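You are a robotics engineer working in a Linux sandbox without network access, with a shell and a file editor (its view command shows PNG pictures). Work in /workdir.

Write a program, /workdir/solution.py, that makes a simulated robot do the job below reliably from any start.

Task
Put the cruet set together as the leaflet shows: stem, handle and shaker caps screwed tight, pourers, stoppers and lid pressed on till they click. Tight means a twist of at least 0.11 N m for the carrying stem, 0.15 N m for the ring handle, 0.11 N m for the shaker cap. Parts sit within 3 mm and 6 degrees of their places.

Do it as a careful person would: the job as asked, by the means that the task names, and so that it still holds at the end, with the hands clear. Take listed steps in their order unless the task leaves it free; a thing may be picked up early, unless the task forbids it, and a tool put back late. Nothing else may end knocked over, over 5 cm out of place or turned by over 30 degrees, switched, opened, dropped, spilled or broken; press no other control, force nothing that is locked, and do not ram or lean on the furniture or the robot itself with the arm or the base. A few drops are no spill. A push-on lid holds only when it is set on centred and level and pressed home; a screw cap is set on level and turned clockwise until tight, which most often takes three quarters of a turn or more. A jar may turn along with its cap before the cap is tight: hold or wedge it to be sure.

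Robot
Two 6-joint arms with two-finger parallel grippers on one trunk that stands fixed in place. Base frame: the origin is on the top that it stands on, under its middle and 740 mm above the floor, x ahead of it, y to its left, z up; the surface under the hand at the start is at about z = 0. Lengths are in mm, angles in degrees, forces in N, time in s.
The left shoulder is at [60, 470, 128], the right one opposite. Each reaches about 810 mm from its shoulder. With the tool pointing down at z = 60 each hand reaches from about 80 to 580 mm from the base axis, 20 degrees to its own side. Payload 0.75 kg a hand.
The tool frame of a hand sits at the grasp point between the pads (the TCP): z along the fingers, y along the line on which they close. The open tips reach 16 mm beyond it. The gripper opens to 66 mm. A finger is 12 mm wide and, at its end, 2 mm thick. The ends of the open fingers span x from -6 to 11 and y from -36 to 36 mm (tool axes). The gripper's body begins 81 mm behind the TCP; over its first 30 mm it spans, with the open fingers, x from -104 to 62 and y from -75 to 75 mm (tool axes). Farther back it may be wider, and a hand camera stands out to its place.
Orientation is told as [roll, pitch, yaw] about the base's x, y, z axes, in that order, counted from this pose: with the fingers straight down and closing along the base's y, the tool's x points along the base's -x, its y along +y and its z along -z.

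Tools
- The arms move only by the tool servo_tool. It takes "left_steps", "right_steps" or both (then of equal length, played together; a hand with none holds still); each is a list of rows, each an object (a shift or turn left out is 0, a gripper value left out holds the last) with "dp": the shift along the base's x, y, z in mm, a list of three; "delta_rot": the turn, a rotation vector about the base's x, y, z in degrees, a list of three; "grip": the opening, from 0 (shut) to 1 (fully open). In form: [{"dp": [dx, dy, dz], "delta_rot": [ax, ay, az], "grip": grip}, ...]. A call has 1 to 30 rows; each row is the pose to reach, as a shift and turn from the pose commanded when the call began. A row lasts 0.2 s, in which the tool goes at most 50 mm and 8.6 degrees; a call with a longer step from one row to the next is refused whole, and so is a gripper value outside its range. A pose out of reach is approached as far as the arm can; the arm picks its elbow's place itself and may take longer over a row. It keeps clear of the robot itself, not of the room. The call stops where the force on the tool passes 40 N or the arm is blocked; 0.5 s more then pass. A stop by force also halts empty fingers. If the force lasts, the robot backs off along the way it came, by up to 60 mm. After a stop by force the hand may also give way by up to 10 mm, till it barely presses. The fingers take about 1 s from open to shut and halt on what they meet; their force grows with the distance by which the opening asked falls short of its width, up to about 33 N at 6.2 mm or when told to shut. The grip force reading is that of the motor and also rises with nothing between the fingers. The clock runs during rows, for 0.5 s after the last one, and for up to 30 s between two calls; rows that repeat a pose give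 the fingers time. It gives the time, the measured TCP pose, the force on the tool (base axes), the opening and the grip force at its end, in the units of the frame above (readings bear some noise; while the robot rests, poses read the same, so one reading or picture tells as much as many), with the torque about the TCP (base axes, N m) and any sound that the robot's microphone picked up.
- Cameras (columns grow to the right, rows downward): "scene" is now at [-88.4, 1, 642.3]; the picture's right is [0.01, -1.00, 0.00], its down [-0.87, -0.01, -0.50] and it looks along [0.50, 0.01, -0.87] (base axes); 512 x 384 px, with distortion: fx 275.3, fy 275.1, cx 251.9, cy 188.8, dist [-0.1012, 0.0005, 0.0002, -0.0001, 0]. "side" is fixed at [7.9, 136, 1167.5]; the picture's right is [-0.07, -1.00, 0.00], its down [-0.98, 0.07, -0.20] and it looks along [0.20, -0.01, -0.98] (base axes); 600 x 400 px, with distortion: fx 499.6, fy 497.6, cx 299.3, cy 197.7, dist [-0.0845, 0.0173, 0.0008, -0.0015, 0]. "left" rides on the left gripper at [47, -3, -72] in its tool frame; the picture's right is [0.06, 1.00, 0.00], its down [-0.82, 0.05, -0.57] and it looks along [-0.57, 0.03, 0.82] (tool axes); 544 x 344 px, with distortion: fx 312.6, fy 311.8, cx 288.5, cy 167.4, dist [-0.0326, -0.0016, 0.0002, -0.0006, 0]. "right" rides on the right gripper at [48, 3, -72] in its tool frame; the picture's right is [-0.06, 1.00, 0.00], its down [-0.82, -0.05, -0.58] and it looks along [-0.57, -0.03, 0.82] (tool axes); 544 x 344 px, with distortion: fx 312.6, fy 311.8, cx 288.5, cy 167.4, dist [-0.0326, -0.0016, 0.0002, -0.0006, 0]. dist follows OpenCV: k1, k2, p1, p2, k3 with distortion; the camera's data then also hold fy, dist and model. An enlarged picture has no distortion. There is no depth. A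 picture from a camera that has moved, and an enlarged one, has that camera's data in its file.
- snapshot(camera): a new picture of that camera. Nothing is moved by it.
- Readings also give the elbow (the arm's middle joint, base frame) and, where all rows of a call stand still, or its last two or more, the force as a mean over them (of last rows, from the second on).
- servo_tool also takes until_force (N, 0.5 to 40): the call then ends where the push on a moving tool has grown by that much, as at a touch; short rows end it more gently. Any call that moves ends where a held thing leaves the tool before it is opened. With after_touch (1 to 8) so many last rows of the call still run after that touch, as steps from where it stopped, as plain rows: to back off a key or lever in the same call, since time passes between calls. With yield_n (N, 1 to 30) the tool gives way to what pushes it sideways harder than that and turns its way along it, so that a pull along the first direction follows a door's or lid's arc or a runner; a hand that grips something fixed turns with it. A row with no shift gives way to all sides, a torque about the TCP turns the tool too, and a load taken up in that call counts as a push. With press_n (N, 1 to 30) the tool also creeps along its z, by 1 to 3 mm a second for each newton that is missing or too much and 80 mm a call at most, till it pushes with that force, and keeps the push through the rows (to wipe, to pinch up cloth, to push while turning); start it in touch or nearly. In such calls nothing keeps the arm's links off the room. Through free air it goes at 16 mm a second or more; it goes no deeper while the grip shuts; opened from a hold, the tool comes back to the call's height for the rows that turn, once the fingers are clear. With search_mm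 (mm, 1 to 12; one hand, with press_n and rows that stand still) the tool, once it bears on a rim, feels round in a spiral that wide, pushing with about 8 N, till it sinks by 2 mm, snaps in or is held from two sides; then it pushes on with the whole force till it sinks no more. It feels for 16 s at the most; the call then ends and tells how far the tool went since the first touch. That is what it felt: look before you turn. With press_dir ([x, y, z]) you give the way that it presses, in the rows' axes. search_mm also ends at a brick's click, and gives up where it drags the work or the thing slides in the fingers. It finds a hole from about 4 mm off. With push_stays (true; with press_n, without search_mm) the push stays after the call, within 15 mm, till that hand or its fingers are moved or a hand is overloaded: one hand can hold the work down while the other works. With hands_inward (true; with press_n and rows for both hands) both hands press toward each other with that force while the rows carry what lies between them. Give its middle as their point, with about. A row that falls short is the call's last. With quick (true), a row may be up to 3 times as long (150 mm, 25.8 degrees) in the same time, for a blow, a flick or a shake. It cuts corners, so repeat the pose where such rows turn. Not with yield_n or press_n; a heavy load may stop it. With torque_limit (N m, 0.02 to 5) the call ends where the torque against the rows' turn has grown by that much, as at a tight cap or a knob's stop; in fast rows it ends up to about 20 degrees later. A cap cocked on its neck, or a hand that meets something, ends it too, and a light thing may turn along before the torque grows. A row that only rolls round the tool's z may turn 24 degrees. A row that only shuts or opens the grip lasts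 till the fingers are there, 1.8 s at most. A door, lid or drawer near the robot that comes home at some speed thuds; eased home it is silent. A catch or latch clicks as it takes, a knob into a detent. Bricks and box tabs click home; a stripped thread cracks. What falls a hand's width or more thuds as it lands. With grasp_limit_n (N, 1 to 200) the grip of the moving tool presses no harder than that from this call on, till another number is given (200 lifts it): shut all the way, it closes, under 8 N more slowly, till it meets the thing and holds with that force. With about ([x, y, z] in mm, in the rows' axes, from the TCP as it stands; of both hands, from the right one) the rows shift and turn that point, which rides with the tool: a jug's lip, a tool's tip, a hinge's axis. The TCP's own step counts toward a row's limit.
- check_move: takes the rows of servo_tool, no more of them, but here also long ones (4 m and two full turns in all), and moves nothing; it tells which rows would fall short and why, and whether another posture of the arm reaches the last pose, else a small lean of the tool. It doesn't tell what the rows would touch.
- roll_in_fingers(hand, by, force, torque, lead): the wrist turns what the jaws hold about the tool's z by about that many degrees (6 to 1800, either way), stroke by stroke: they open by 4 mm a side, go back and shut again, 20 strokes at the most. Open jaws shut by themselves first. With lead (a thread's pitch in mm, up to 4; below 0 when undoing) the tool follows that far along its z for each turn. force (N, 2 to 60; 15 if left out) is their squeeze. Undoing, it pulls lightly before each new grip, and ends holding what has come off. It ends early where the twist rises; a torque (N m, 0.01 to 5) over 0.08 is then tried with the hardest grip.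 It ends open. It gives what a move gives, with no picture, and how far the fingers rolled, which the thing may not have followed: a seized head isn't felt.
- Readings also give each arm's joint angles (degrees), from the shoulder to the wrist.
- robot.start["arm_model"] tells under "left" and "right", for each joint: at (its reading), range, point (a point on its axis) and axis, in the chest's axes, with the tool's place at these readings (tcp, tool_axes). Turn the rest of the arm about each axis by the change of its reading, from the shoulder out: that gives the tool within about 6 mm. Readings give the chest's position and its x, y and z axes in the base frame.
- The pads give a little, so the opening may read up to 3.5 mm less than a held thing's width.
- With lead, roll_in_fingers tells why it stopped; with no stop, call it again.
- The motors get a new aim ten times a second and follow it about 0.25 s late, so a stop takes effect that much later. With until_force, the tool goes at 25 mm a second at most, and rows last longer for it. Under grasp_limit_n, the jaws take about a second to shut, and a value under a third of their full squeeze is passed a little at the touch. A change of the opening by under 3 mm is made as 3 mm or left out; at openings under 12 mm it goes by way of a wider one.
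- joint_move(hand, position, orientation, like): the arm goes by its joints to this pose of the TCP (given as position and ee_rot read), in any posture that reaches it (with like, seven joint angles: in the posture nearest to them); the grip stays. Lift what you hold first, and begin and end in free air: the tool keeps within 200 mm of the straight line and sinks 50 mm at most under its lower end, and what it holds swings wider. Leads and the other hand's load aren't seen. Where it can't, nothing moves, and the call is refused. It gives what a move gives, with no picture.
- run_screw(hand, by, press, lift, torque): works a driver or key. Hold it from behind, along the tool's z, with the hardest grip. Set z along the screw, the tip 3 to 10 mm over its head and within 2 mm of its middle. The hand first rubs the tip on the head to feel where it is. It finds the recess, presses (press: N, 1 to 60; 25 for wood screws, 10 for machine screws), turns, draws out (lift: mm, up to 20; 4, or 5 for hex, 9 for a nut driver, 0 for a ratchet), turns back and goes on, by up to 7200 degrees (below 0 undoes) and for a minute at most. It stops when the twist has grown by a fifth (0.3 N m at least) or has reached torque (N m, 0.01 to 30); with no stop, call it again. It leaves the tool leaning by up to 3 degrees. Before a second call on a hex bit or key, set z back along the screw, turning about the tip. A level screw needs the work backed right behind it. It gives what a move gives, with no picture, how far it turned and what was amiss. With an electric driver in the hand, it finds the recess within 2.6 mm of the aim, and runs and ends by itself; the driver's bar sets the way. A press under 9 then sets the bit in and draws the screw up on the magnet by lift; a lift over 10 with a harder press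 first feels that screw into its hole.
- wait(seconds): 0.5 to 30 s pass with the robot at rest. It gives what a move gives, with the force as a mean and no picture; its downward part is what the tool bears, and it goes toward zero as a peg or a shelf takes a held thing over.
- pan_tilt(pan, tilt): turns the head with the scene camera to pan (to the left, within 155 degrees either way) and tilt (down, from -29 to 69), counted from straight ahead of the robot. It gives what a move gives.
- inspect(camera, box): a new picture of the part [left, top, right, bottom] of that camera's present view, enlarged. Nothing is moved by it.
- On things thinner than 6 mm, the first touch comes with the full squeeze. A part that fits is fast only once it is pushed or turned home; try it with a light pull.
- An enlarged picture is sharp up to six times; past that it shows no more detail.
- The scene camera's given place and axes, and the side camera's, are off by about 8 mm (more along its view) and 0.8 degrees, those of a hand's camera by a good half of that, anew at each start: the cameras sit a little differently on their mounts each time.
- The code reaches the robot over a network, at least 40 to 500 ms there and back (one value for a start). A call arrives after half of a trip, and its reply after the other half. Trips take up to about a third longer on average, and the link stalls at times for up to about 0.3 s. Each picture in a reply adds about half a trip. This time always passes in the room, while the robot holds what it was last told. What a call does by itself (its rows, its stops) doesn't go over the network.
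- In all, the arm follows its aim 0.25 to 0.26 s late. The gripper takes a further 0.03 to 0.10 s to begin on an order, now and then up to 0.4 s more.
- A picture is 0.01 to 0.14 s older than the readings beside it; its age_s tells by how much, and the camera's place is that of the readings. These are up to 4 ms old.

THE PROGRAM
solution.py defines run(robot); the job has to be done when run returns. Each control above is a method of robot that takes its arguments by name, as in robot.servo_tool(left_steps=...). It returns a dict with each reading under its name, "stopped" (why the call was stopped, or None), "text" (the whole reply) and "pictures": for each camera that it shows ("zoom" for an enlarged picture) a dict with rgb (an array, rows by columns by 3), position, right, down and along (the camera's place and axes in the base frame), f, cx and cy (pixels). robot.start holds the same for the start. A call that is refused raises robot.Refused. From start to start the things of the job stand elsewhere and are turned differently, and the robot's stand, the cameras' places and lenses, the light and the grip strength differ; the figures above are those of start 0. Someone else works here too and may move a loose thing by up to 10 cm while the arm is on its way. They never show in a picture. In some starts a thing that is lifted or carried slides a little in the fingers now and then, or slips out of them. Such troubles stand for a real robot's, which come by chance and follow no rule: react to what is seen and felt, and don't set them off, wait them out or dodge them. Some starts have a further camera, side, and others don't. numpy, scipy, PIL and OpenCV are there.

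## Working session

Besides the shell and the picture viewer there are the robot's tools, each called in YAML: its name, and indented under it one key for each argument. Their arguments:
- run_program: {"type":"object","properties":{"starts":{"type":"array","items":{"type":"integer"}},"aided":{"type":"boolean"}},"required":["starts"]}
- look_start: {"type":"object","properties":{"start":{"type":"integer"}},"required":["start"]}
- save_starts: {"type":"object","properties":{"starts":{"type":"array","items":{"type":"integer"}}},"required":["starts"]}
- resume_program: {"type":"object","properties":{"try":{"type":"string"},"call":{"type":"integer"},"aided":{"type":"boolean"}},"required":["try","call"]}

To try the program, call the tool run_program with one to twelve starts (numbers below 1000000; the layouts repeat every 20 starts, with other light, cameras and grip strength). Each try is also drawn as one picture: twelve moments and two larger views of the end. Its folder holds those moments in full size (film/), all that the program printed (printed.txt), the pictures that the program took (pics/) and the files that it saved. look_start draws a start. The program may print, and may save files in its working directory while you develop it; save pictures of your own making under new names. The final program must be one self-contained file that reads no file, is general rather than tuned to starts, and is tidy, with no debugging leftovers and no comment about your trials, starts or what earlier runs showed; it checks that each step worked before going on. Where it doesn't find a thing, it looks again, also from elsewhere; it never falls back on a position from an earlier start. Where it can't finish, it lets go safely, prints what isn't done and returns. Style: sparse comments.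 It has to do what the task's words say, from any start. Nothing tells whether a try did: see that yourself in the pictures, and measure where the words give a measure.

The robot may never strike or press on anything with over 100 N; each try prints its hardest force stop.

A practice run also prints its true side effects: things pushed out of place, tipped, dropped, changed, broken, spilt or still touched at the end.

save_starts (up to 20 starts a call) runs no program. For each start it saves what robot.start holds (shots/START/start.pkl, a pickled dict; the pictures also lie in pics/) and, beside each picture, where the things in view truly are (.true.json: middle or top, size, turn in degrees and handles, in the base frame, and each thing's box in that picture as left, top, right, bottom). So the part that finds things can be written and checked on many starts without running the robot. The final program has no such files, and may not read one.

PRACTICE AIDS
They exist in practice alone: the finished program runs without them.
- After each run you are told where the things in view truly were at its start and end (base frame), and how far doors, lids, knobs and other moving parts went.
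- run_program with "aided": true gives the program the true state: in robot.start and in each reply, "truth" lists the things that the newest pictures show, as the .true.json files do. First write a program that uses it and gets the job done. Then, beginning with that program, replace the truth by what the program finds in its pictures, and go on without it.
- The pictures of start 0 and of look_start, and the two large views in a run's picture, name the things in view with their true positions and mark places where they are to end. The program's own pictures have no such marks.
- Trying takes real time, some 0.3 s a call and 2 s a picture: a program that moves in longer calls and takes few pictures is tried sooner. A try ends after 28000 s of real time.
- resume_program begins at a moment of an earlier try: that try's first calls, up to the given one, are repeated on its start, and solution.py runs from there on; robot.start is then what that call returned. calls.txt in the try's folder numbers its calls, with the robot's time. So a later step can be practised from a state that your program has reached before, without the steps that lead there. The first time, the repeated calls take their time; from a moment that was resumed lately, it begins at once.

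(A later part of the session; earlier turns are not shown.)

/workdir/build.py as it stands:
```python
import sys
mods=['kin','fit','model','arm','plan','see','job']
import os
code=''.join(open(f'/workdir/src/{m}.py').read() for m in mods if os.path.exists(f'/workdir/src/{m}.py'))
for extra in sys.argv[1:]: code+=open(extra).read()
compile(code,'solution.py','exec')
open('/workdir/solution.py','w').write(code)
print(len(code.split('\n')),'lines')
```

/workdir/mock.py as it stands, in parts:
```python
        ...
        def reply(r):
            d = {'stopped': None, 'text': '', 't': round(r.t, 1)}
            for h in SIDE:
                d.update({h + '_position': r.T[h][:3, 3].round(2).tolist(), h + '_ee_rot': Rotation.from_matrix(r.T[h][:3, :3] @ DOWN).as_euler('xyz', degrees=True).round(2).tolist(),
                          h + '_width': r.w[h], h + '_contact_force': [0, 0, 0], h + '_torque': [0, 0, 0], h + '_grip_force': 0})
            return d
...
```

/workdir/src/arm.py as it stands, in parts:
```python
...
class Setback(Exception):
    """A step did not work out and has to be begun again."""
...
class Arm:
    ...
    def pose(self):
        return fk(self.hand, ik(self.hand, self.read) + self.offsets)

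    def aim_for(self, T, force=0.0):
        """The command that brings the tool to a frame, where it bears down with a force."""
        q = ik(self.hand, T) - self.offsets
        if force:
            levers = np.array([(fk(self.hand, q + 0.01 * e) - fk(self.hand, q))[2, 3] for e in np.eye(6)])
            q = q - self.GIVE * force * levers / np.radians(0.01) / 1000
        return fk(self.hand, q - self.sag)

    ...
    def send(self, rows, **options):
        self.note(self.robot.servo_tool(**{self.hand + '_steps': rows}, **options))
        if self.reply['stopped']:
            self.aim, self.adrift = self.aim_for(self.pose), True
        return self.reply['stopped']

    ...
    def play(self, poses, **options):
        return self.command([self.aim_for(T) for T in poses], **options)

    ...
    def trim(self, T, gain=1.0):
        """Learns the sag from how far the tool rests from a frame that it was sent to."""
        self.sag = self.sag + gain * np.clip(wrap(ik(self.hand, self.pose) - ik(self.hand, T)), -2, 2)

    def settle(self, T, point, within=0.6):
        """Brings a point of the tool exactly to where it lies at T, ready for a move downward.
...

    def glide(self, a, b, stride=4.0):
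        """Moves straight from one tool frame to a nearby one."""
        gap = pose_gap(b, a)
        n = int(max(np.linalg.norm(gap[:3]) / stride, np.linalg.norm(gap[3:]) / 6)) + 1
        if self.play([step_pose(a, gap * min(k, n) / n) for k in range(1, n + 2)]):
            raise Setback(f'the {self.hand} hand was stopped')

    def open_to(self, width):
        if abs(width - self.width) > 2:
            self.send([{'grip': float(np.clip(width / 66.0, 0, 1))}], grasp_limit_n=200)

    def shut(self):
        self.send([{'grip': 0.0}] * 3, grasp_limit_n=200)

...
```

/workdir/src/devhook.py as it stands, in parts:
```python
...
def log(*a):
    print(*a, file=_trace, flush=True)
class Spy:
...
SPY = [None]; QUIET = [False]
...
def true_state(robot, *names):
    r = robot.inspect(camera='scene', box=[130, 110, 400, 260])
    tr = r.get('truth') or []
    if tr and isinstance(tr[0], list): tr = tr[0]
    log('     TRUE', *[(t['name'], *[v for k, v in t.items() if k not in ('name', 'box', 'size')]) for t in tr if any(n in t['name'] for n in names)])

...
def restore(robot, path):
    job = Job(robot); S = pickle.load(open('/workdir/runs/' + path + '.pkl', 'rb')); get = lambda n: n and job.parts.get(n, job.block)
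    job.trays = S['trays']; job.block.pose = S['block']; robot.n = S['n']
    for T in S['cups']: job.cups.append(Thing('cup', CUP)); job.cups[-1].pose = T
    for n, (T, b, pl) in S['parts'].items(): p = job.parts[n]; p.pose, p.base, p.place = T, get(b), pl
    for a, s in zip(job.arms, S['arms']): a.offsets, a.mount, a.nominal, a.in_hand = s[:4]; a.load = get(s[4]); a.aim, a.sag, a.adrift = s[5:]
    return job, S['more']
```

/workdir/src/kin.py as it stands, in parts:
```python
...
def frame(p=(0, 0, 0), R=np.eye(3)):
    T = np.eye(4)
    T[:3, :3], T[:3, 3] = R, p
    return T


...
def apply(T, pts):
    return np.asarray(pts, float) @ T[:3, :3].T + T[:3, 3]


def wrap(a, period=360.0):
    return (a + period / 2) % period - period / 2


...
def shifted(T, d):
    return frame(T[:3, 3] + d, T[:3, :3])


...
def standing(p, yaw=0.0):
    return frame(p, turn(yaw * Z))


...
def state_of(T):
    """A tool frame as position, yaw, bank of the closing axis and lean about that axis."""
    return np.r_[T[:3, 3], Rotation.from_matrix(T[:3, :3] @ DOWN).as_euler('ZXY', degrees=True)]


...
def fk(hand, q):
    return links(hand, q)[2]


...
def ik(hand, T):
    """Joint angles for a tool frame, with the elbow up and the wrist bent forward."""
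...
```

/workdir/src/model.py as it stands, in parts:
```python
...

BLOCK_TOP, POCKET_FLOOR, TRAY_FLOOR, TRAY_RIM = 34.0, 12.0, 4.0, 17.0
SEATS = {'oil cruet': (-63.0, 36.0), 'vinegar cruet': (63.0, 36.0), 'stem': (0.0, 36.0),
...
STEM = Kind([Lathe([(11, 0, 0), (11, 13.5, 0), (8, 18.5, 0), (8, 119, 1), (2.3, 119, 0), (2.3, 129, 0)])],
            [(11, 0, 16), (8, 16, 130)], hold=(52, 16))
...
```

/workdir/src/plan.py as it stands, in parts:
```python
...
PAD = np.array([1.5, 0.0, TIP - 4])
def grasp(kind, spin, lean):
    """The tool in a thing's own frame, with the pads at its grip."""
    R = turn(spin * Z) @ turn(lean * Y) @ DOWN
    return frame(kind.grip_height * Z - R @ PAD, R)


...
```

```bash
cd /workdir && grep -v "^#" runs/016_start0/trace.txt | cut -c1-230
```

```text
   fit 1 BLOCK call 9 share 0.89 n 450 moved [ 8.48  4.54 -3.88  1.49 -2.12 -0.94] at [267.48 -55.46  -3.88]
   fit 2 BLOCK call 11 share 0.90 n 487 moved [-0.95 -0.59  1.13 -0.27  0.05  0.05] at [255.98 -63.69   1.13]
   fit 3 BLOCK call 13 share 0.92 n 336 moved [-1.34  1.21 -0.93  0.01  0.26 -0.03] at [255.93 -63.8   -0.93]
   fit 4 BLOCK call 15 share 0.90 n 454 moved [ 1.51 -0.76  0.7  -0.03 -0.3   0.23] at [258.71 -64.46   0.7 ]
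   fit 5 BLOCK call 17 share 0.93 n 357 moved [ 1.24  1.21 -0.38  0.29 -0.34  0.06] at [258.3  -61.79  -0.38]
   fit 6 BLOCK call 19 share 0.93 n 341 moved [-0.39  1.23 -0.35 -0.02  0.1   0.01] at [256.92 -61.84  -0.35]
   fit 7 BLOCK call 25 share 0.88 n 469 moved [ 5.97 11.92  0.2   1.06 -1.32 -1.69] at [263.36 -50.86   0.2 ]
   fit 8 BLOCK call 27 share 0.92 n 374 moved [ 1.47  0.23 -0.06 -0.09 -0.13 -0.15] at [257.92 -62.76  -0.06]
   fit 9 BLOCK call 29 share 0.91 n 344 moved [-0.8   0.61  0.6  -0.02  0.26 -0.02] at [255.54 -62.01   0.6 ]
   fit 10 BLOCK call 31 share 0.88 n 464 moved [ 0.23  0.55 -0.09 -0.2  -0.18 -0.1 ] at [257.97 -61.58  -0.09]
   fit 11 BLOCK call 33 share 0.91 n 380 moved [ 0.   -0.83  0.31 -0.05 -0.06  0.02] at [257.4  -62.95   0.31]
   fit 12 BLOCK call 35 share 0.91 n 352 moved [ 1.01 -0.13  0.26  0.01  0.03  0.03] at [258.1  -62.33   0.26]
offsets [-0.39 -0.27 -0.01  2.2  -0.32  0.69] [-0.77 -0.42  0.4   0.53  1.4  -2.17] [-1.83 -2.02  0.    0.    0.   -0.22]
CHECKPOINT cal call 37
PLACE stem 0.5515290386880393 ('left', array([376.63, 145.57,  68.47, -57.  ,  -0.  , -10.  ]), array([254.58, -25.46,  98.47, -71.22,   0.  , -10.  ]))
   fit 13 STEM call 40 share 0.76 n 224 moved [ 0.   -2.9  -0.13  0.2  -0.25  0.04] at [377.   142.1    3.87]
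   fit 14 STEM call 52 share 0.82 n 56 moved [ 0.65  0.15 -0.05  0.51 -0.33 -0.24] at [376.9  141.81   3.89]
   fit 15 STEM call 54 share 0.85 n 56 moved [ 1.08 -1.67 -0.01 -1.47 -0.93  0.01] at [372.25 144.62  33.68]
   fit 16 BLOCK call 56 share 0.86 n 254 moved [ 0.39 -0.72 -0.02  0.18 -0.25  0.03] at [257.56 -62.74  -0.02]
   fit 17 STEM call 57 share 0.84 n 58 moved [ 0.   -0.11  0.16 -0.28 -0.06  0.01] at [254.29 -23.36  66.55]
   peck 0 [0. 0.] [ 0.74 -1.86 11.26] mouth 12.0
     TRUE ('carrying stem', [256.0, -25.0, 111.0], -101.0, 1, [46.0, 176.0])
   fit 18 STEM call 69 share 0.76 n 59 moved [ 0.19 -0.96 -0.09 -0.76 -0.1   0.05] at [253.11 -25.56  54.87]
   peck 1 [0. 0.] [ 1.41 -3.21 11.01] mouth 12.0
     TRUE ('carrying stem', [256.0, -27.0, 111.0], -102.0, 1, [46.0, 176.0])
   fit 19 STEM call 79 share 0.80 n 59 moved [-0.08  0.31  0.17  0.21  0.08  0.  ] at [252.55 -24.43  52.85]
   peck 2 [ 0.06 -0.63] [ 0.25 -0.22  8.02] mouth 12.0
     TRUE ('carrying stem', [256.0, -24.0, 108.0], -102.0, 0, [43.0, 173.0])
   seated [ 0.83 -0.04  4.13] [-0.  0.  1.]
     TRUE ('carrying stem', [256.0, -24.0, 104.0], -103.0, 0, [39.0, 169.0])
   fit 20 STEM call 93 share 0.74 n 236 moved [-0.77  0.13  0.1   0.2  -0.1   0.25] at [255.08 -26.84  38.31]
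   placed [254.78 -26.89  38.31] off seat [-0.02 -0.79  4.31]
     TRUE ('cruet block', [259.0, -60.0, 23.0], 4.0, 0, [0.0, 46.0]) ('carrying stem', [256.0, -24.0, 104.0], -103.0, 0, [39.0, 169.0])
CHECKPOINT stem call 94
SCREW stem right [(np.float64(81.40544545789157), np.float64(31.405445457891574)), (np.float64(216.27075161668932), np.float64(-83.72924838331068))]
   fit 21 STEM call 99 share 0.72 n 210 moved [-0.17  0.6   0.24  0.14 -0.04 -0.  ] at [254.61 -26.29  38.54]
   stroke 294 294 [-0.1   0.46 -0.28] None
     TRUE ('cruet block', [259.0, -60.0, 23.0], 4.0, 0, [0.0, 46.0]) ('carrying stem', [256.0, -24.0, 103.0], -35.0, 0, [38.0, 168.0])
   stroke 294 589 [-1.61 -0.74 -1.59] None
     TRUE ('cruet block', [258.0, -61.0, 23.0], 5.0, 0, [0.0, 46.0]) ('carrying stem', [254.0, -25.0, 102.0], 30.0, 0, [37.0, 168.0])
   stroke 295 883 [-0.05 -0.08 -0.51] None
     TRUE ('cruet block', [258.0, -61.0, 23.0], 5.0, 0, [0.0, 46.0]) ('carrying stem', [254.0, -25.0, 102.0], 94.0, 0, [37.0, 167.0])
   stroke 294 1178 [-0.21  0.46 -2.1 ] None
     TRUE ('cruet block', [257.0, -61.0, 23.0], 5.0, 0, [0.0, 46.0]) ('carrying stem', [254.0, -25.0, 101.0], 159.0, 0, [36.0, 166.0])
   stroke 294 1472 [-0.63  2.63 -1.51] None
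     TRUE ('cruet block', [257.0, -61.0, 23.0], 5.0, 0, [0.0, 46.0]) ('carrying stem', [254.0, -25.0, 100.0], -102.0, 0, [35.0, 165.0])
   stroke 294 1766 [-1.45 -0.42 -1.5 ] None
     TRUE ('cruet block', [253.0, -62.0, 23.0], 1.0, 0, [0.0, 46.0]) ('carrying stem', [253.0, -26.0, 100.0], -107.0, 0, [35.0, 165.0])
   stroke 294 2060 [ 0.06  0.58 -1.23] None
     TRUE ('cruet block', [253.0, -64.0, 23.0], -1.0, 0, [0.0, 46.0]) ('carrying stem', [253.0, -28.0, 100.0], -108.0, 0, [35.0, 165.0])
   stroke 294 2354 [-0.05  0.22 -4.47] None
     TRUE ('cruet block', [253.0, -63.0, 23.0], -1.0, 0, [0.0, 46.0]) ('carrying stem', [253.0, -27.0, 100.0], -109.0, 0, [35.0, 165.0])
CHECKPOINT tight call 184
     TRUE ('cruet block', [253.0, -63.0, 23.0], -1.0, 0, [0.0, 46.0]) ('carrying stem', [253.0, -27.0, 100.0], -109.0, 0, [35.0, 165.0])
     TRUE ('cruet block', [253.0, -63.0, 23.0], -1.0, 0, [0.0, 46.0]) ('carrying stem', [253.0, -27.0, 100.0], -109.0, 0, [35.0, 165.0])
     TRUE ('cruet block', [253.0, -63.0, 23.0], -1.0, 0, [0.0, 46.0]) ('carrying stem', [253.0, -27.0, 100.0], -109.0, 0, [35.0, 165.0])
CHECKPOINT done call 191
PLACE oil cruet 1.1716861339663387 ('left', array([357.19, 245.37,  57.95, -87.  ,   0.  ,  10.  ]), array([189.21, -27.86,  65.95, 138.78,   0.  ,  10.  ]))
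   fit 22 OIL call 196 share 0.66 n 358 moved [-2.88 -0.94  0.33 -0.32 -0.39  0.03] at [354.12 248.06   4.33]
   fit 23 OIL call 208 share 0.57 n 211 moved [ 0.71 -0.22 -0.17 -0.5  -0.5   0.25] at [353.2  247.5    4.17]
   fit 24 OIL call 210 share 0.51 n 213 moved [ 0.23  0.5   0.26  0.14 -0.12  0.08] at [348.49 251.67  38.35]
   fit 25 BLOCK call 213 share 0.88 n 82 moved [-6.65 -2.35 -0.2   0.02 -0.02 -5.53] at [250.52 -64.37  -0.2 ]
   fit 26 OIL call 214 share 0.66 n 213 moved [ 1.27 -0.1   0.32  0.1  -0.55 -0.25] at [191.31 -29.29  59.59]
   peck 0 [0. 0.] [ 0.58 -0.71 17.35] mouth 22.0
     TRUE ('cruet block', [253.0, -63.0, 23.0], -1.0, 0, [0.0, 46.0]) ('oil cruet', [189.0, -25.0, 82.0], 138.0, 0, [29.0, 135.0]) ('vinegar cruet', [376.0, -329.0, 50.0], -82.0, 0, [4.0, 96.0])
   seated [ 0.7  -1.08  0.87] [0. 0. 1.]
     TRUE ('cruet block', [253.0, -63.0, 23.0], -1.0, 0, [0.0, 46.0]) ('oil cruet', [190.0, -25.0, 66.0], 138.0, 0, [13.0, 118.0]) ('vinegar cruet', [376.0, -329.0, 50.0], -82.0, 0, [4.0, 96.0])
   fit 27 OIL call 223 share 0.67 n 396 moved [-1.46  0.64  0.67  0.16 -0.   -0.22] at [187.89 -26.9   13.33]
   placed [187.92 -26.82  13.33] off seat [-4.02  3.43  1.33]
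     TRUE ('cruet block', [253.0, -63.0, 23.0], -1.0, 0, [0.0, 46.0]) ('oil cruet', [189.0, -25.0, 66.0], 138.0, 0, [13.0, 118.0]) ('vinegar cruet', [376.0, -329.0, 50.0], -82.0, 0, [4.0, 96.0])
CHECKPOINT oil call 224
PLACE vinegar cruet 0.6499014842838485 ('right', array([ 373.1 , -326.82,   53.95,  143.  ,    0.  ,   10.  ]), array([320.39, -24.34,  61.95, -41.22,   0.  ,  10.  ]))
   fit 28 VINEGAR call 230 share 0.63 n 371 moved [-3.3  -4.17  1.26  0.42 -0.37 -0.01] at [ 372.7  -333.17    5.26]
   fit 29 VINEGAR call 239 share 0.67 n 229 moved [-0.64  0.68 -0.9   0.12 -0.27 -0.1 ] at [ 371.99 -333.74    4.5 ]
   fit 30 VINEGAR call 241 share 0.58 n 230 moved [-0.95  0.11  0.02  0.09  0.63  0.11] at [ 364.25 -337.55   38.02]
   fit 31 BLOCK call 244 share 0.18 n 90 moved [ 2.05 -0.56  0.4  -0.09 -0.01 -0.39] at [259.22 -62.59   0.4 ]
   fit 32 VINEGAR call 245 share 0.72 n 237 moved [-1.03  0.11  0.09  0.03  0.63 -0.25] at [317.94 -22.04  45.13]
   peck 0 [0. 0.] [ 0.73  1.16 23.07] mouth 22.0
     TRUE ('cruet block', [253.0, -63.0, 23.0], -1.0, 0, [0.0, 46.0]) ('oil cruet', [189.0, -25.0, 66.0], 138.0, 0, [13.0, 118.0]) ('vinegar cruet', [322.0, -20.0, 81.0], 94.0, 1, [34.0, 127.0])
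   fit 33 VINEGAR call 257 share 0.72 n 231 moved [ 0.08 -0.14  0.01 -0.13 -0.12 -0.01] at [317.43 -26.18  40.53]
   peck 1 [0. 0.] [ 1.14  0.76 23.25] mouth 22.0
     TRUE ('cruet block', [253.0, -63.0, 23.0], -1.0, 0, [0.0, 46.0]) ('oil cruet', [189.0, -25.0, 66.0], 138.0, 0, [13.0, 118.0]) ('vinegar cruet', [323.0, -20.0, 81.0], 94.0, 0, [35.0, 127.0])
   fit 34 VINEGAR call 266 share 0.73 n 232 moved [ 0.19 -0.14  0.02 -0.21 -0.25  0.01] at [317.97 -26.47  38.8 ]
   peck 2 [ 0.06 -0.63] [ 0.68  1.28 23.39] mouth 22.0
     TRUE ('cruet block', [253.0, -63.0, 23.0], -1.0, 0, [0.0, 46.0]) ('oil cruet', [189.0, -25.0, 66.0], 138.0, 0, [13.0, 118.0]) ('vinegar cruet', [322.0, -20.0, 81.0], 94.0, 1, [35.0, 127.0])
   fit 35 VINEGAR call 275 share 0.73 n 231 moved [ 0.13 -0.15  0.03 -0.22 -0.22 -0.  ] at [317.37 -25.82  39.69]
   peck 3 [0.55 0.71] [ 1.67  1.53 23.31] mouth 22.0
     TRUE ('cruet block', [253.0, -63.0, 23.0], -1.0, 0, [0.0, 46.0]) ('oil cruet', [189.0, -25.0, 66.0], 138.0, 0, [13.0, 118.0]) ('vinegar cruet', [323.0, -20.0, 81.0], 94.0, 1, [35.0, 127.0])
   fit 36 VINEGAR call 282 share 0.74 n 230 moved [ 0.1   0.   -0.01 -0.04 -0.1   0.02] at [319.02 -24.6   40.89]
   peck 4 [-1.09 -0.19] [-0.49  0.72 23.16] mouth 22.0
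     TRUE ('cruet block', [253.0, -63.0, 23.0], -1.0, 0, [0.0, 46.0]) ('oil cruet', [189.0, -25.0, 66.0], 138.0, 0, [13.0, 118.0]) ('vinegar cruet', [321.0, -20.0, 81.0], 94.0, 0, [35.0, 127.0])
   fit 37 VINEGAR call 289 share 0.73 n 231 moved [ 0.17 -0.16  0.04 -0.24 -0.25 -0.  ] at [316.58 -26.81  38.46]
   peck 5 [ 1.07 -0.68] [ 1.99 -0.16 23.3 ] mouth 22.0
     TRUE ('cruet block', [253.0, -63.0, 23.0], -1.0, 0, [0.0, 46.0]) ('oil cruet', [189.0, -25.0, 66.0], 138.0, 0, [13.0, 118.0]) ('vinegar cruet', [323.0, -21.0, 81.0], 94.0, 1, [35.0, 127.0])
   fit 38 VINEGAR call 296 share 0.73 n 233 moved [ 0.14 -0.05 -0.01 -0.11 -0.17  0.02] at [318.77 -25.71  40.78]
   peck 6 [-0.37  1.37] [ 0.05  2.46 23.23] mouth 22.0
     TRUE ('cruet block', [253.0, -63.0, 23.0], -1.0, 0, [0.0, 46.0]) ('oil cruet', [189.0, -25.0, 66.0], 138.0, 0, [13.0, 118.0]) ('vinegar cruet', [322.0, -19.0, 81.0], 94.0, 0, [35.0, 127.0])
   fit 39 VINEGAR call 301 share 0.73 n 233 moved [-0.1  -0.02  0.06 -0.03  0.03 -0.02] at [316.51 -24.85  37.99]
   peck 7 [-0.72 -1.38] [-0.15  0.44 23.24] mouth 22.0
     TRUE ('cruet block', [253.0, -63.0, 23.0], -1.0, 0, [0.0, 46.0]) ('oil cruet', [189.0, -25.0, 66.0], 138.0, 0, [13.0, 118.0]) ('vinegar cruet', [321.0, -21.0, 81.0], 94.0, 1, [34.0, 127.0])
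   fit 40 VINEGAR call 313 share 0.72 n 233 moved [ 0.18 -0.15  0.01 -0.22 -0.25  0.  ] at [316.57 -25.94  40.7 ]
   peck 8 [1.58 0.58] [ 1.75  1.2  23.33] mouth 22.0
     TRUE ('cruet block', [253.0, -63.0, 23.0], -1.0, 0, [0.0, 46.0]) ('oil cruet', [189.0, -25.0, 66.0], 138.0, 0, [13.0, 118.0]) ('vinegar cruet', [323.0, -20.0, 81.0], 94.0, 1, [35.0, 127.0])
   fit 41 VINEGAR call 319 share 0.74 n 231 moved [ 0.23 -0.14 -0.01 -0.19 -0.25  0.01] at [318.91 -25.41  40.76]
   peck 9 [-1.66  0.69] [-0.82  2.75 23.46] mouth 22.0
     TRUE ('cruet block', [253.0, -63.0, 23.0], -1.0, 0, [0.0, 46.0]) ('oil cruet', [189.0, -25.0, 66.0], 138.0, 0, [13.0, 118.0]) ('vinegar cruet', [321.0, -19.0, 81.0], 94.0, 1, [35.0, 127.0])
   fit 42 VINEGAR call 325 share 0.73 n 231 moved [ 0.13 -0.09 -0.01 -0.14 -0.18  0.01] at [316.85 -23.86  39.57]
   peck 10 [ 0.81 -1.73] [ 1.45 -1.34 23.35] mouth 22.0
     TRUE ('cruet block', [253.0, -63.0, 23.0], -1.0, 0, [0.0, 46.0]) ('oil cruet', [189.0, -25.0, 66.0], 138.0, 0, [13.0, 118.0]) ('vinegar cruet', [323.0, -23.0, 81.0], 94.0, 1, [35.0, 127.0])
   fit 43 VINEGAR call 331 share 0.72 n 231 moved [ 0.21 -0.13  0.01 -0.22 -0.27  0.01] at [318.54 -27.72  41.65]
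   peck 11 [0.61 1.92] [ 0.35  2.71 23.44] mouth 22.0
     TRUE ('cruet block', [253.0, -63.0, 23.0], -1.0, 0, [0.0, 46.0]) ('oil cruet', [189.0, -25.0, 66.0], 138.0, 0, [13.0, 118.0]) ('vinegar cruet', [322.0, -18.0, 81.0], 94.0, 0, [35.0, 127.0])
```

```bash
cd /workdir && grep "^#" runs/016_start0/trace.txt | sed -e 's/servo_tool //' -e 's/ -> / /' | awk -F'[# ]' '($2>=55 && $2<=92)' | cut -c1-190 | sed -e 's/F=.*M=/M=/' -e 's/M=.*//' ; grep "^#" runs/016_start0/trace.txt | grep torque_limit | sed -e 's/.*-> //' ; grep TEXT runs/016_start0/trace.txt | sort | uniq -c
```

```text
#55 t=112.2 left n=11 [[-120.7, -169.5, 25.6], [0.6, 0.6, -13.5]]  p=[258.2, -20.5, 130.3] r=[1.8, -7.3, -72.8] 
#58 t=114.5 left n=6 [[0.3, -1.3, -20.1], [0.3, 0.1, -0.1]]  p=[260.9, -24.2, 116.4] r=[2.0, -7.6, -72.7] 
#59 t=116.3 left n=6 [[-2.6, -0.0, -2.2], [-0.1, 0.1, -0.2]]  p=[258.8, -23.8, 109.2] r=[1.6, -7.6, -72.7] 
#60 t=118.1 left n=6 [[-0.6, -0.2, 3.4], [-0.0, -0.2, -0.1]]  p=[258.1, -24.4, 111.9] r=[2.0, -7.5, -72.7] 
#61 t=119.9 left n=6 [[-0.1, 0.1, 1.3], [-0.1, 0.0, -0.1]]  p=[257.8, -23.4, 111.9] r=[2.0, -7.3, -72.7] 
#62 t=121.7 left n=6 [[0.1, -0.5, 1.3], [-0.3, -0.0, -0.1]]  p=[257.3, -23.8, 110.0] r=[1.8, -7.5, -72.8] 
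#63 t=123.5 left n=6 [[0.4, -0.2, 2.4], [-0.1, -0.1, -0.0]]  p=[257.5, -23.5, 114.2] r=[2.0, -7.5, -72.9] 
#64 t=125.2 left n=6 [[0.3, -0.5, -0.1], [-0.1, 0.0, 0.0]]  p=[257.3, -25.5, 117.1] r=[1.8, -8.0, -73.0] 
#65 t=127.0 left n=6 [[0.4, 0.7, -1.9], [0.2, -0.0, 0.1]]  p=[258.0, -24.6, 114.1] r=[1.8, -7.9, -72.9] 
#66 t=128.6 left n=5 [[0.0, -0.2, -11.0], [-0.0, 0.0, -0.1]]  p=[258.4, -25.1, 109.2] r=[1.8, -8.6, -72.9] 
#68 t=130.6 left n=6 [[-0.0, 0.4, 19.0], [0.0, -0.0, 0.1]]  p=[256.9, -22.1, 118.9] r=[1.8, -7.2, -72.9] 
#70 t=132.6 left n=6 [[-0.0, -0.1, -7.9], [0.8, 0.1, -0.0]]  p=[258.8, -24.3, 117.9] r=[2.1, -7.6, -72.8] 
#71 t=134.4 left n=6 [[-0.7, 0.1, -3.4], [0.5, 0.2, -0.0]]  p=[258.3, -24.1, 117.9] r=[1.9, -7.0, -72.8] 
#72 t=136.2 left n=6 [[-0.2, -0.1, -2.6], [0.0, -0.1, -0.0]]  p=[258.1, -23.0, 112.8] r=[2.0, -6.8, -72.8] 
#73 t=137.9 left n=6 [[-0.1, -0.7, 0.8], [-0.1, -0.0, -0.0]]  p=[258.8, -23.6, 113.0] r=[2.2, -7.0, -72.9] 
#74 t=139.8 left n=6 [[-0.5, -0.3, 0.7], [-0.0, 0.1, 0.0]]  p=[257.0, -23.4, 112.2] r=[1.8, -6.9, -72.7] 
#75 t=141.6 left n=6 [[0.6, -0.4, 1.2], [0.0, -0.1, -0.1]]  p=[258.0, -24.2, 115.3] r=[2.0, -7.0, -72.8] 
#76 t=143.2 left n=5 [[-0.0, -0.2, -11.0], [-0.0, 0.0, -0.1]]  p=[258.9, -26.5, 109.1] r=[2.1, -7.8, -72.8] 
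#78 t=145.1 left n=6 [[0.0, 0.3, 19.0], [0.0, -0.0, 0.1]]  p=[257.1, -22.6, 116.4] r=[2.0, -6.1, -72.8] 
#80 t=147.1 left n=6 [[0.0, -0.8, -8.2], [-0.2, -0.1, -0.1]]  p=[258.7, -26.3, 116.1] r=[2.1, -7.4, -72.9] 
#81 t=148.9 left n=6 [[-0.6, 1.3, -1.9], [0.2, 0.1, 0.0]]  p=[257.2, -24.2, 110.2] r=[2.1, -6.9, -72.8] 
#82 t=150.7 left n=6 [[0.5, -0.4, 2.6], [-0.2, -0.0, -0.0]]  p=[256.6, -24.2, 113.0] r=[2.0, -6.8, -72.9] 
#83 t=152.5 left n=6 [[0.8, -0.4, 0.6], [-0.2, -0.1, 0.0]]  p=[257.3, -26.0, 114.1] r=[2.0, -7.3, -73.0] 
#84 t=154.3 left n=6 [[0.4, 0.7, -0.1], [0.1, -0.0, 0.1]]  p=[258.2, -25.8, 111.8] r=[2.0, -7.3, -72.8] 
#85 t=156.1 left n=6 [[-0.1, 0.6, 1.3], [0.1, -0.0, -0.0]]  p=[257.6, -24.3, 112.4] r=[2.1, -6.9, -72.9] 
#86 t=157.9 left n=6 [[0.2, -0.3, 0.9], [-0.2, -0.0, 0.0]]  p=[257.8, -24.3, 113.3] r=[2.1, -6.9, -72.8] 
#87 t=159.5 left n=5 [[0.0, -0.2, -11.0], [-0.0, 0.0, -0.1]]  p=[257.9, -24.4, 106.0] r=[2.2, -7.3, -73.1] 
#89 t=161.0 left n=4 [[0.0, -0.2, -7.0], [-0.0, 0.0, -0.0]]  p=[258.4, -24.1, 102.1] r=[2.2, -7.4, -73.1] 
#91 t=162.1 left n=1 [0.4]  p=[258.7, -25.7, 101.6] r=[2.2, -7.9, -73.1] 
#92 t=164.9 left n=11 [[0.1, 2.9, 104.2], [-0.2, -0.2, 0.6]]  p=[257.4, -22.5, 197.9] r=[2.2, -7.0, -72.6] 
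p=[253.2, -16.5, 101.7] r=[-0.6, -1.6, 70.6] F=[1.2, 0.0, 7.6] M=[-0.15, 0.08, 0.12] w=14.6 g=33.4 
p=[253.0, -19.5, 101.2] r=[1.2, 0.8, -79.4] F=[-0.6, 0.6, 6.0] M=[0.13, -0.1, 0.14] w=14.6 g=33.1 
p=[251.3, -17.7, 100.4] r=[-0.6, -1.7, 70.8] F=[-0.2, -1.4, 0.0] M=[0.17, -0.12, 0.13] w=14.6 g=33.2 
p=[251.5, -20.7, 99.9] r=[1.2, 0.8, -79.2] F=[-0.1, -1.0, 1.7] M=[0.13, -0.13, 0.17] w=14.6 g=32.9 
p=[251.4, -18.0, 101.4] r=[-0.8, -1.8, 70.8] F=[-1.7, -6.3, 0.7] M=[0.02, -0.19, 0.09] w=14.6 g=33.0 
p=[251.3, -20.4, 101.0] r=[1.4, 0.8, -79.5] F=[1.1, 1.7, 4.1] M=[-0.05, 0.08, 0.11] w=14.6 g=32.4 
p=[251.1, -18.5, 99.5] r=[-0.8, -1.4, 70.6] F=[-0.4, -5.0, 0.8] M=[0.02, 0.12, 0.11] w=14.8 g=33.3 
p=[251.1, -19.9, 99.4] r=[1.3, 0.9, -79.4] F=[2.5, 3.2, 1.9] M=[-0.07, -0.02, 0.11] w=14.8 g=33.3 
p=[250.8, -19.3, 100.4] r=[-0.8, -1.3, 70.6] F=[-2.3, -6.9, 0.0] M=[0.13, 0.02, 0.11] w=14.8 g=32.6 
p=[250.5, -17.8, 100.0] r=[1.5, 1.1, -79.0] F=[4.3, 7.5, 3.2] M=[-0.08, 0.1, 0.18] w=14.8 g=32.4 
p=[251.4, -20.3, 100.9] r=[-0.8, -1.3, 70.6] F=[-3.4, -10.2, -0.4] M=[0.15, -0.01, 0.2] w=14.8 g=33.1 
p=[249.7, -20.8, 100.0] r=[1.3, 0.8, -79.0] F=[2.7, 5.9, 3.0] M=[-0.24, 0.05, 0.22] w=14.8 g=32.8 
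p=[251.0, -19.3, 101.1] r=[-1.0, -1.8, 71.1] F=[0.6, -0.9, 0.7] M=[-0.07, -0.06, 0.27] w=14.8 g=32.9 
p=[249.7, -20.2, 100.3] r=[1.5, 1.2, -79.0] F=[3.1, 5.1, 0.2] M=[-0.15, -0.02, 0.27] w=14.8 g=33.1 
p=[251.1, -18.0, 99.4] r=[-0.8, -1.5, 70.7] F=[2.1, 1.1, 5.0] M=[-0.17, 0.08, 0.24] w=14.8 g=32.7 
p=[249.8, -20.4, 97.0] r=[1.2, 0.6, -79.1] F=[0.5, -2.5, 0.4] M=[0.13, 0.02, 0.24] w=14.8 g=32.7 
p=[248.3, -20.3, 100.9] r=[-0.7, 1.7, -156.5] F=[-0.4, -2.2, 0.5] M=[0.07, 0.0, 0.09] w=26.9 g=0.0 
p=[247.3, -20.7, 100.0] r=[-0.8, 1.4, -168.0] F=[-1.4, -4.3, -0.9] M=[0.12, 0.02, 0.12] w=26.9 g=0.0 
p=[246.3, -20.0, 99.9] r=[-1.1, 1.3, -179.6] F=[0.8, 1.2, 0.7] M=[-0.12, 0.05, 0.12] w=26.9 g=0.0 
```

```bash
cd /workdir && sed -i 's/BLOCK_TOP, POCKET_FLOOR, TRAY_FLOOR, TRAY_RIM = 34.0, 12.0,/BLOCK_TOP, POCKET_FLOOR, TRAY_FLOOR, TRAY_RIM = 35.0, 13.0,/' src/model.py && python3 - <<'EOF'
s=open('/workdir/src/arm.py').read()
a=s.index("        q = ik(self.hand, T)\n        run_up"); b=s.index("    def glide")
s=s[:a]+'''        run_up = [fk(self.hand, ik(self.hand, shifted(T, 8 * share * Z)) - [0.5 * share, 0, 0, 0, 0, 0])
                  for share in (1, 1, 0.6, 0.25, 0)]
        for k, gain in enumerate((0.9, 0.7, 0.6, 0.6, 0.6, 0.6)):
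            if self.play(run_up):
                raise Setback(f'the {self.hand} arm was stopped while lining up')
            miss = apply(self.pose, point) - apply(T, point)
            if np.hypot(miss[0], miss[1]) < within * (1 + 0.15 * k) and abs(miss[2]) < 1.5 + 0.2 * k:
                return
            self.trim(T, gain)

'''+s[b:]
open('/workdir/src/arm.py','w').write(s)
EOF
cat > exp/e14.py <<'EOF'
def run(robot):
    robot = SPY[0] = Spy(robot)
    job,more=restore(robot,'016_start0/cp_tight'); arm=job.arms[1]; part=job.parts['stem']
    h=[state_of(arm.pose)[3]]
    def tool(hh,x=0,z=0): return shifted(standing(part.pose[:3,3])@grasp(STEM,hh,0)@frame([-x,0,0]),z*Z)
    def back(x=0,z=0):
        arm.open_to(27); now=h[0]+wrap(state_of(arm.pose)[3]-h[0]); h[0]=130
        arm.play([tool(a,x,z) for a in np.linspace(now,130,2+int(abs(130-now)/8))]); arm.settle(tool(130,x,z),PAD,1.0)
    def stroke(n,step,x=0,z=0,**o):
        stop=arm.play([tool(h[0]-step*i,x,z) for i in range(1,n+1)],**o); h[0]+=wrap(state_of(arm.pose)[3]-h[0])
        return arm.reply['right_torque'][2],stop
    h[0]=wrap(h[0]-66)+66
    back()
    log('RES free',[stroke(3,3)[0] for k in range(6)])
    for x,z in ((0,0),(2.5,0),(2.5,55)):
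        back(x,z); arm.shut()
        log('RES grip',x,z,[stroke(3,3,x,z)[0] for k in range(7)],arm.width); true_state(robot,'stem','block')
    back()
    for lim in (0.06,0.09,0.12,0.15):
        arm.open_to(27); arm.shut(); h0=h[0]
        r=stroke(12,2.5,torque_limit=lim); log('RES lim',lim,r,h0-h[0])
    back()
    r=robot.roll_in_fingers(hand='right',by=60,force=60,torque=0.2); log('RES',r['text'][:100]); true_state(robot,'stem','block')
EOF
python3 build.py src/devhook.py exp/e14.py
```

```text
1310 lines
```

resume_program:
  try: "016_start0"
  call: 184
  aided: true

```text
start 0: the program ran to its end; ended at 637 s after 72 calls; force stops 0; side effects: cruet stem is still touched; picture: runs/017_start0/film.png
truly, at the start (base frame, mm): cruet block middle [259.0, -60.0, 23.0], turned 4.0 degrees; oil cruet middle [357.0, 249.0, 57.0], turned -87.0 degrees; vinegar cruet middle [376.0, -329.0, 50.0], turned -82.0 degrees; salt shaker middle [197.0, 257.0, 35.0], turned -87.0 degrees; pepper shaker middle [220.0, -367.0, 35.0], turned -82.0 degrees; toothpick pot middle [203.0, 135.0, 39.0], turned -87.0 degrees; carrying stem middle [377.0, 145.0, 69.0], turned -87.0 degrees; ring handle middle [377.0, -228.0, 34.0], turned -82.0 degrees; oil pourer middle [277.0, 260.0, 24.0], turned -87.0 degrees; oil stopper middle [280.0, 200.0, 15.0], turned -87.0 degrees; vinegar pourer middle [277.0, -315.0, 17.0], turned -122.0 degrees; vinegar stopper middle [320.0, -310.0, 12.0], turned 105.0 degrees; shaker cap middle [200.0, 197.0, 11.0], turned -87.0 degrees; shaker cap middle [212.0, -308.0, 11.0], turned -82.0 degrees; toothpick lid middle [203.0, -247.0, 14.0], turned -82.0 degrees; parts tray middle [285.0, 201.0, 9.0], turned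 -87.0 degrees
truly, at the end (base frame, mm): cruet block middle [248.0, -59.0, 23.0], turned -10.0 degrees; oil cruet middle [354.0, 252.0, 57.0], turned -87.0 degrees; vinegar cruet middle [376.0, -329.0, 50.0], turned -82.0 degrees; salt shaker middle [193.0, 259.0, 35.0], turned -87.0 degrees; pepper shaker middle [220.0, -367.0, 35.0], turned -82.0 degrees; toothpick pot middle [199.0, 137.0, 39.0], turned -87.0 degrees; carrying stem middle [254.0, -24.0, 100.0], turned -117.0 degrees; ring handle middle [377.0, -228.0, 34.0], turned -82.0 degrees; oil pourer middle [273.0, 263.0, 24.0], turned -87.0 degrees; oil stopper middle [276.0, 203.0, 15.0], turned -87.0 degrees; vinegar pourer middle [277.0, -315.0, 17.0], turned -122.0 degrees; vinegar stopper middle [320.0, -310.0, 12.0], turned 105.0 degrees; shaker cap middle [196.0, 199.0, 11.0], turned -87.0 degrees; shaker cap middle [212.0, -308.0, 11.0], turned -82.0 degrees; toothpick lid middle [203.0, -247.0, 14.0], turned -82.0 degrees; parts tray middle [281.0, 204.0, 9.0], turned -87.0 degrees
```

```bash
cd /workdir && grep -v "^#" runs/017_start0/trace.txt | cut -c1-330
```

```text
RES free [0.07, 0.07, 0.06, 0.06, 0.13, 0.08]
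RES grip 0 0 [0.17, 0.29, 0.25, 0.21, 0.16, 0.37, 0.29] 14.8
     TRUE ('cruet block', [253.0, -63.0, 23.0], -1.0, 0, [0.0, 46.0]) ('carrying stem', [253.0, -27.0, 100.0], -109.0, 0, [35.0, 165.0])
RES grip 2.5 0 [0.15, 0.28, 0.27, 0.21, 0.17, 0.33, 0.24] 14.8
     TRUE ('cruet block', [252.0, -63.0, 23.0], -1.0, 0, [0.0, 46.0]) ('carrying stem', [253.0, -27.0, 100.0], -109.0, 0, [35.0, 165.0])
RES grip 2.5 55 [0.15, 0.31, 0.31, 0.21, 0.15, 0.24, 0.29] 14.6
     TRUE ('cruet block', [246.0, -65.0, 23.0], -10.0, 0, [0.0, 47.0]) ('carrying stem', [252.0, -30.0, 101.0], -117.0, 0, [35.0, 166.0])
     TEXT stopped in row 12 (right hand): the torque grew by the amount asked; the commanded pose is now the measured one
RES lim 0.06 (-0.12, 'stopped in row 12 (right hand): the torque grew by the amount asked; the commanded pose is now the measured one') 27.332683202863905
     TEXT stopped in row 3 (right hand): the torque grew by the amount asked; the commanded pose is now the measured one
RES lim 0.09 (-0.15, 'stopped in row 3 (right hand): the torque grew by the amount asked; the commanded pose is now the measured one') 1.301322996311825
     TEXT stopped in row 3 (right hand): the torque grew by the amount asked; the commanded pose is now the measured one
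RES lim 0.12 (-0.13, 'stopped in row 3 (right hand): the torque grew by the amount asked; the commanded pose is now the measured one') 1.102232269412525
RES lim 0.15 (0.3, None) 29.10271461419589
     TEXT fingers rolled: 27.0 | strokes: 3 | stopped: the arm has no room for the strokes
RES t: 637.2
left_position: [245.0, 544.3, 239.7]
left_ee_rot: [2.2, 0.3, 18.7]
left_contact_force: [0.2
     TRUE ('cruet block', [248.0, -59.0, 23.0], -10.0, 0, [0.0, 46.0]) ('carrying stem', [254.0, -24.0, 100.0], -117.0, 0, [35.0, 165.0])
```

```bash
cd /workdir && grep "^#" runs/017_start0/trace.txt | tail -16 | sed -e 's/servo_tool //' -e 's/\[\[.*\]\]//' | cut -c1-200; grep -n "^#" runs/016_start0/trace.txt | sed -n '100,125p' | sed -e 's/servo_tool //' -e 's/\[\[.*\]\]//' | cut -c1-200
```

```text
#240 t=544.2 right n=12  {'torque_limit': 0.06} -> p=[248.6, -17.5, 102.0] r=[-1.3, -0.7, 101.4] F=[1.2, 1.6, 0.3] M=[-0.14, 0.0, -0.12] w=14.6 g=32.7 STOP
#241 t=545.1 right n=1 [0.4]  -> p=[248.6, -17.5, 102.0] r=[-1.3, -0.8, 101.7] F=[0.9, 1.5, 0.3] M=[-0.14, 0.01, -0.09] w=26.5 g=0.1 
#242 t=546.7 right n=3 [0.0]  -> p=[248.6, -17.5, 102.0] r=[-1.3, -0.8, 101.7] F=[0.5, 1.8, 1.3] M=[-0.12, -0.03, -0.04] w=14.6 g=32.4 
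#243 t=547.8 right n=12  {'torque_limit': 0.09} -> p=[248.7, -17.4, 102.0] r=[-1.3, -0.8, 100.1] F=[0.8, 1.5, 1.2] M=[-0.13, -0.11, -0.15] w=14.6 g=32.9 STOP
#244 t=548.8 right n=1 [0.4]  -> p=[248.8, -17.3, 102.0] r=[-1.3, -0.8, 100.5] F=[0.1, 1.4, 0.3] M=[-0.12, 0.0, -0.08] w=27.4 g=0.1 
#245 t=550.4 right n=3 [0.0]  -> p=[248.7, -17.3, 102.0] r=[-1.3, -0.8, 100.5] F=[0.7, 1.5, -0.2] M=[-0.06, 0.01, 0.04] w=14.6 g=32.9 
#246 t=551.5 right n=12  {'torque_limit': 0.12} -> p=[248.7, -16.8, 102.0] r=[-1.3, -1.0, 99.0] F=[0.1, 2.4, 0.2] M=[-0.11, 0.0, -0.13] w=14.6 g=33.5 STOP
#247 t=552.5 right n=1 [0.4]  -> p=[248.8, -16.5, 102.0] r=[-1.3, -1.1, 99.1] F=[2.0, 5.7, 1.8] M=[-0.1, 0.02, -0.02] w=26.5 g=0.0 
#248 t=553.9 right n=3 [0.0]  -> p=[248.7, -17.1, 102.0] r=[-1.3, -0.9, 99.1] F=[-0.5, -2.7, 1.0] M=[0.16, 0.05, 0.0] w=14.6 g=32.8 
#249 t=559.4 right n=12  {'torque_limit': 0.15} -> p=[251.4, -18.1, 101.6] r=[-0.9, -1.4, 69.9] F=[-0.9, -5.5, 0.7] M=[0.19, 0.02, 0.3] w=14.6 g=32.4 
#250 t=560.4 right n=1 [0.4]  -> p=[251.5, -17.8, 101.6] r=[-0.9, -1.5, 69.6] F=[0.0, -0.5, 1.7] M=[-0.14, -0.02, 0.15] w=26.5 g=0.0 
#251 t=562.8 right n=9   -> p=[249.4, -17.5, 101.5] r=[-1.4, -0.4, 128.4] F=[1.2, 2.8, 1.0] M=[-0.02, -0.07, -0.07] w=26.5 g=0.1 
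#252 t=564.3 right n=5   -> p=[250.2, -18.5, 101.7] r=[-1.3, -0.2, 128.7] F=[3.1, 6.4, 1.3] M=[-0.07, 0.1, 0.05] w=26.5 g=0.0 
#253 t=566.0 right n=5   -> p=[249.9, -18.3, 102.0] r=[-1.3, -0.2, 128.7] F=[2.0, 2.5, 0.3] M=[-0.08, 0.07, 0.09] w=26.5 g=0.1 
#254 t=567.5 right n=5   -> p=[247.8, -17.2, 99.6] r=[-1.6, -0.2, 128.8] F=[4.1, 7.3, 2.1] M=[-0.07, 0.1, 0.07] w=26.5 g=0.1 
#255 t=637.2 roll_in_fingers right n=1 [] {'by': 60, 'force': 60, 'torque': 0.2} -> p=[249.8, -16.7, 84.0] r=[0.6, 0.1, -31.7] F=[1.9, 2.5, 3.6] M=[0.02, 0.09, -0.03] w=14.8 g=33.2 STOP
140:#130 t=279.6 right n=30  {'torque_limit': 0.18} -> p=[251.3, -20.4, 101.0] r=[1.4, 0.8, -79.5] F=[1.1, 1.7, 4.1] M=[-0.05, 0.08, 0.11] w=14.6 g=32.4 
143:#132 t=280.7 right n=1 [0.4]  -> p=[251.9, -19.3, 100.7] r=[1.6, 1.2, -79.5] F=[1.7, 3.0, 1.6] M=[-0.14, -0.02, 0.12] w=26.5 g=0.0 
144:#133 t=285.4 right n=20   -> p=[250.8, -19.4, 103.8] r=[-0.8, -1.4, 71.5] F=[-2.5, -6.8, -0.9] M=[0.01, 0.04, -0.13] w=26.5 g=0.1 
145:#134 t=289.9 right n=19   -> p=[249.5, -19.2, 100.4] r=[-0.2, 1.6, -145.0] F=[2.7, 5.8, 1.7] M=[-0.06, -0.04, -0.08] w=26.5 g=0.1 
146:#135 t=291.3 right n=3 [0.0]  -> p=[250.4, -19.7, 100.0] r=[-0.2, 1.6, -144.9] F=[3.5, 7.6, 1.9] M=[-0.14, -0.05, -0.11] w=14.8 g=33.3 
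147:#136 t=301.5 right n=30  {'torque_limit': 0.18} -> p=[251.1, -18.5, 99.5] r=[-0.8, -1.4, 70.6] F=[-0.4, -5.0, 0.8] M=[0.02, 0.12, 0.11] w=14.8 g=33.3 
148:#137 t=308.1 right n=30  {'torque_limit': 0.18} -> p=[251.1, -19.9, 99.4] r=[1.3, 0.9, -79.4] F=[2.5, 3.2, 1.9] M=[-0.07, -0.02, 0.11] w=14.8 g=33.3 
151:#139 t=309.2 right n=1 [0.4]  -> p=[251.1, -19.5, 99.4] r=[1.4, 1.0, -79.6] F=[1.8, 4.6, 1.3] M=[-0.1, 0.0, 0.03] w=26.9 g=0.0 
152:#140 t=313.9 right n=20   -> p=[251.9, -17.2, 103.7] r=[-0.6, -2.0, 71.5] F=[1.3, 3.2, 1.7] M=[0.01, -0.03, -0.06] w=26.9 g=0.1 
153:#141 t=318.3 right n=19   -> p=[248.8, -18.7, 99.3] r=[-0.3, 1.6, -145.0] F=[3.1, 7.7, 0.2] M=[-0.12, -0.02, -0.07] w=26.9 g=0.1 
154:#142 t=320.1 right n=6   -> p=[250.2, -19.2, 100.9] r=[-0.3, 1.7, -144.9] F=[2.2, 4.8, 1.2] M=[-0.09, 0.08, -0.1] w=26.9 g=0.0 
155:#143 t=321.5 right n=3 [0.0]  -> p=[251.0, -19.1, 100.8] r=[-0.3, 1.8, -144.9] F=[1.9, 3.4, 1.7] M=[-0.13, 0.0, -0.17] w=14.8 g=33.1 
156:#144 t=329.7 right n=30  {'torque_limit': 0.18} -> p=[250.8, -19.3, 100.4] r=[-0.8, -1.3, 70.6] F=[-2.3, -6.9, 0.0] M=[0.13, 0.02, 0.11] w=14.8 g=32.6 
157:#145 t=337.9 right n=30  {'torque_limit': 0.18} -> p=[250.5, -17.8, 100.0] r=[1.5, 1.1, -79.0] F=[4.3, 7.5, 3.2] M=[-0.08, 0.1, 0.18] w=14.8 g=32.4 
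160:#147 t=339.0 right n=1 [0.4]  -> p=[250.2, -18.9, 100.0] r=[1.4, 0.9, -79.4] F=[0.1, -0.9, -0.2] M=[0.15, 0.02, 0.08] w=26.9 g=0.0 
161:#148 t=343.6 right n=20   -> p=[250.8, -16.6, 103.7] r=[-0.7, -1.9, 71.6] F=[0.9, 4.6, 1.8] M=[-0.08, 0.04, -0.11] w=26.9 g=0.1 
162:#149 t=348.0 right n=19   -> p=[249.6, -19.5, 98.9] r=[-0.1, 1.4, -145.1] F=[2.5, 7.2, -0.9] M=[-0.03, 0.08, -0.11] w=26.9 g=0.1 
163:#150 t=349.8 right n=6   -> p=[251.3, -18.5, 101.9] r=[-0.3, 1.7, -145.0] F=[3.0, 5.4, 0.9] M=[-0.06, 0.04, -0.08] w=26.9 g=0.1 
164:#151 t=351.6 right n=6   -> p=[249.3, -20.1, 100.0] r=[-0.2, 1.2, -144.9] F=[4.0, 7.2, 0.8] M=[-0.12, 0.02, -0.06] w=26.9 g=0.1 
165:#152 t=353.4 right n=6   -> p=[249.5, -19.7, 100.7] r=[-0.4, 1.6, -145.0] F=[3.9, 8.1, 1.5] M=[-0.07, 0.01, 0.04] w=26.9 g=0.2 
166:#153 t=354.8 right n=3 [0.0]  -> p=[249.7, -20.2, 100.2] r=[-0.4, 1.6, -144.8] F=[4.1, 9.1, 2.1] M=[-0.16, 0.01, -0.06] w=14.6 g=32.8 
167:#154 t=365.4 right n=30  {'torque_limit': 0.18} -> p=[251.4, -20.3, 100.9] r=[-0.8, -1.3, 70.6] F=[-3.4, -10.2, -0.4] M=[0.15, -0.01, 0.2] w=14.8 g=33.1 
168:#155 t=373.6 right n=30  {'torque_limit': 0.18} -> p=[249.7, -20.8, 100.0] r=[1.3, 0.8, -79.0] F=[2.7, 5.9, 3.0] M=[-0.24, 0.05, 0.22] w=14.8 g=32.8 
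171:#157 t=374.8 right n=1 [0.4]  -> p=[249.8, -20.5, 100.0] r=[1.4, 0.9, -79.3] F=[1.7, 4.3, 1.4] M=[-0.07, 0.02, 0.15] w=26.9 g=0.1 
172:#158 t=379.4 right n=20   -> p=[247.7, -20.5, 100.9] r=[-0.5, -1.3, 71.7] F=[-2.8, -6.8, -2.5] M=[0.04, 0.0, -0.08] w=26.9 g=0.1 
173:#159 t=383.8 right n=19   -> p=[246.2, -19.5, 99.7] r=[-0.5, 1.5, -145.0] F=[2.2, 5.5, 0.0] M=[0.06, -0.09, -0.06] w=26.9 g=0.0 
```

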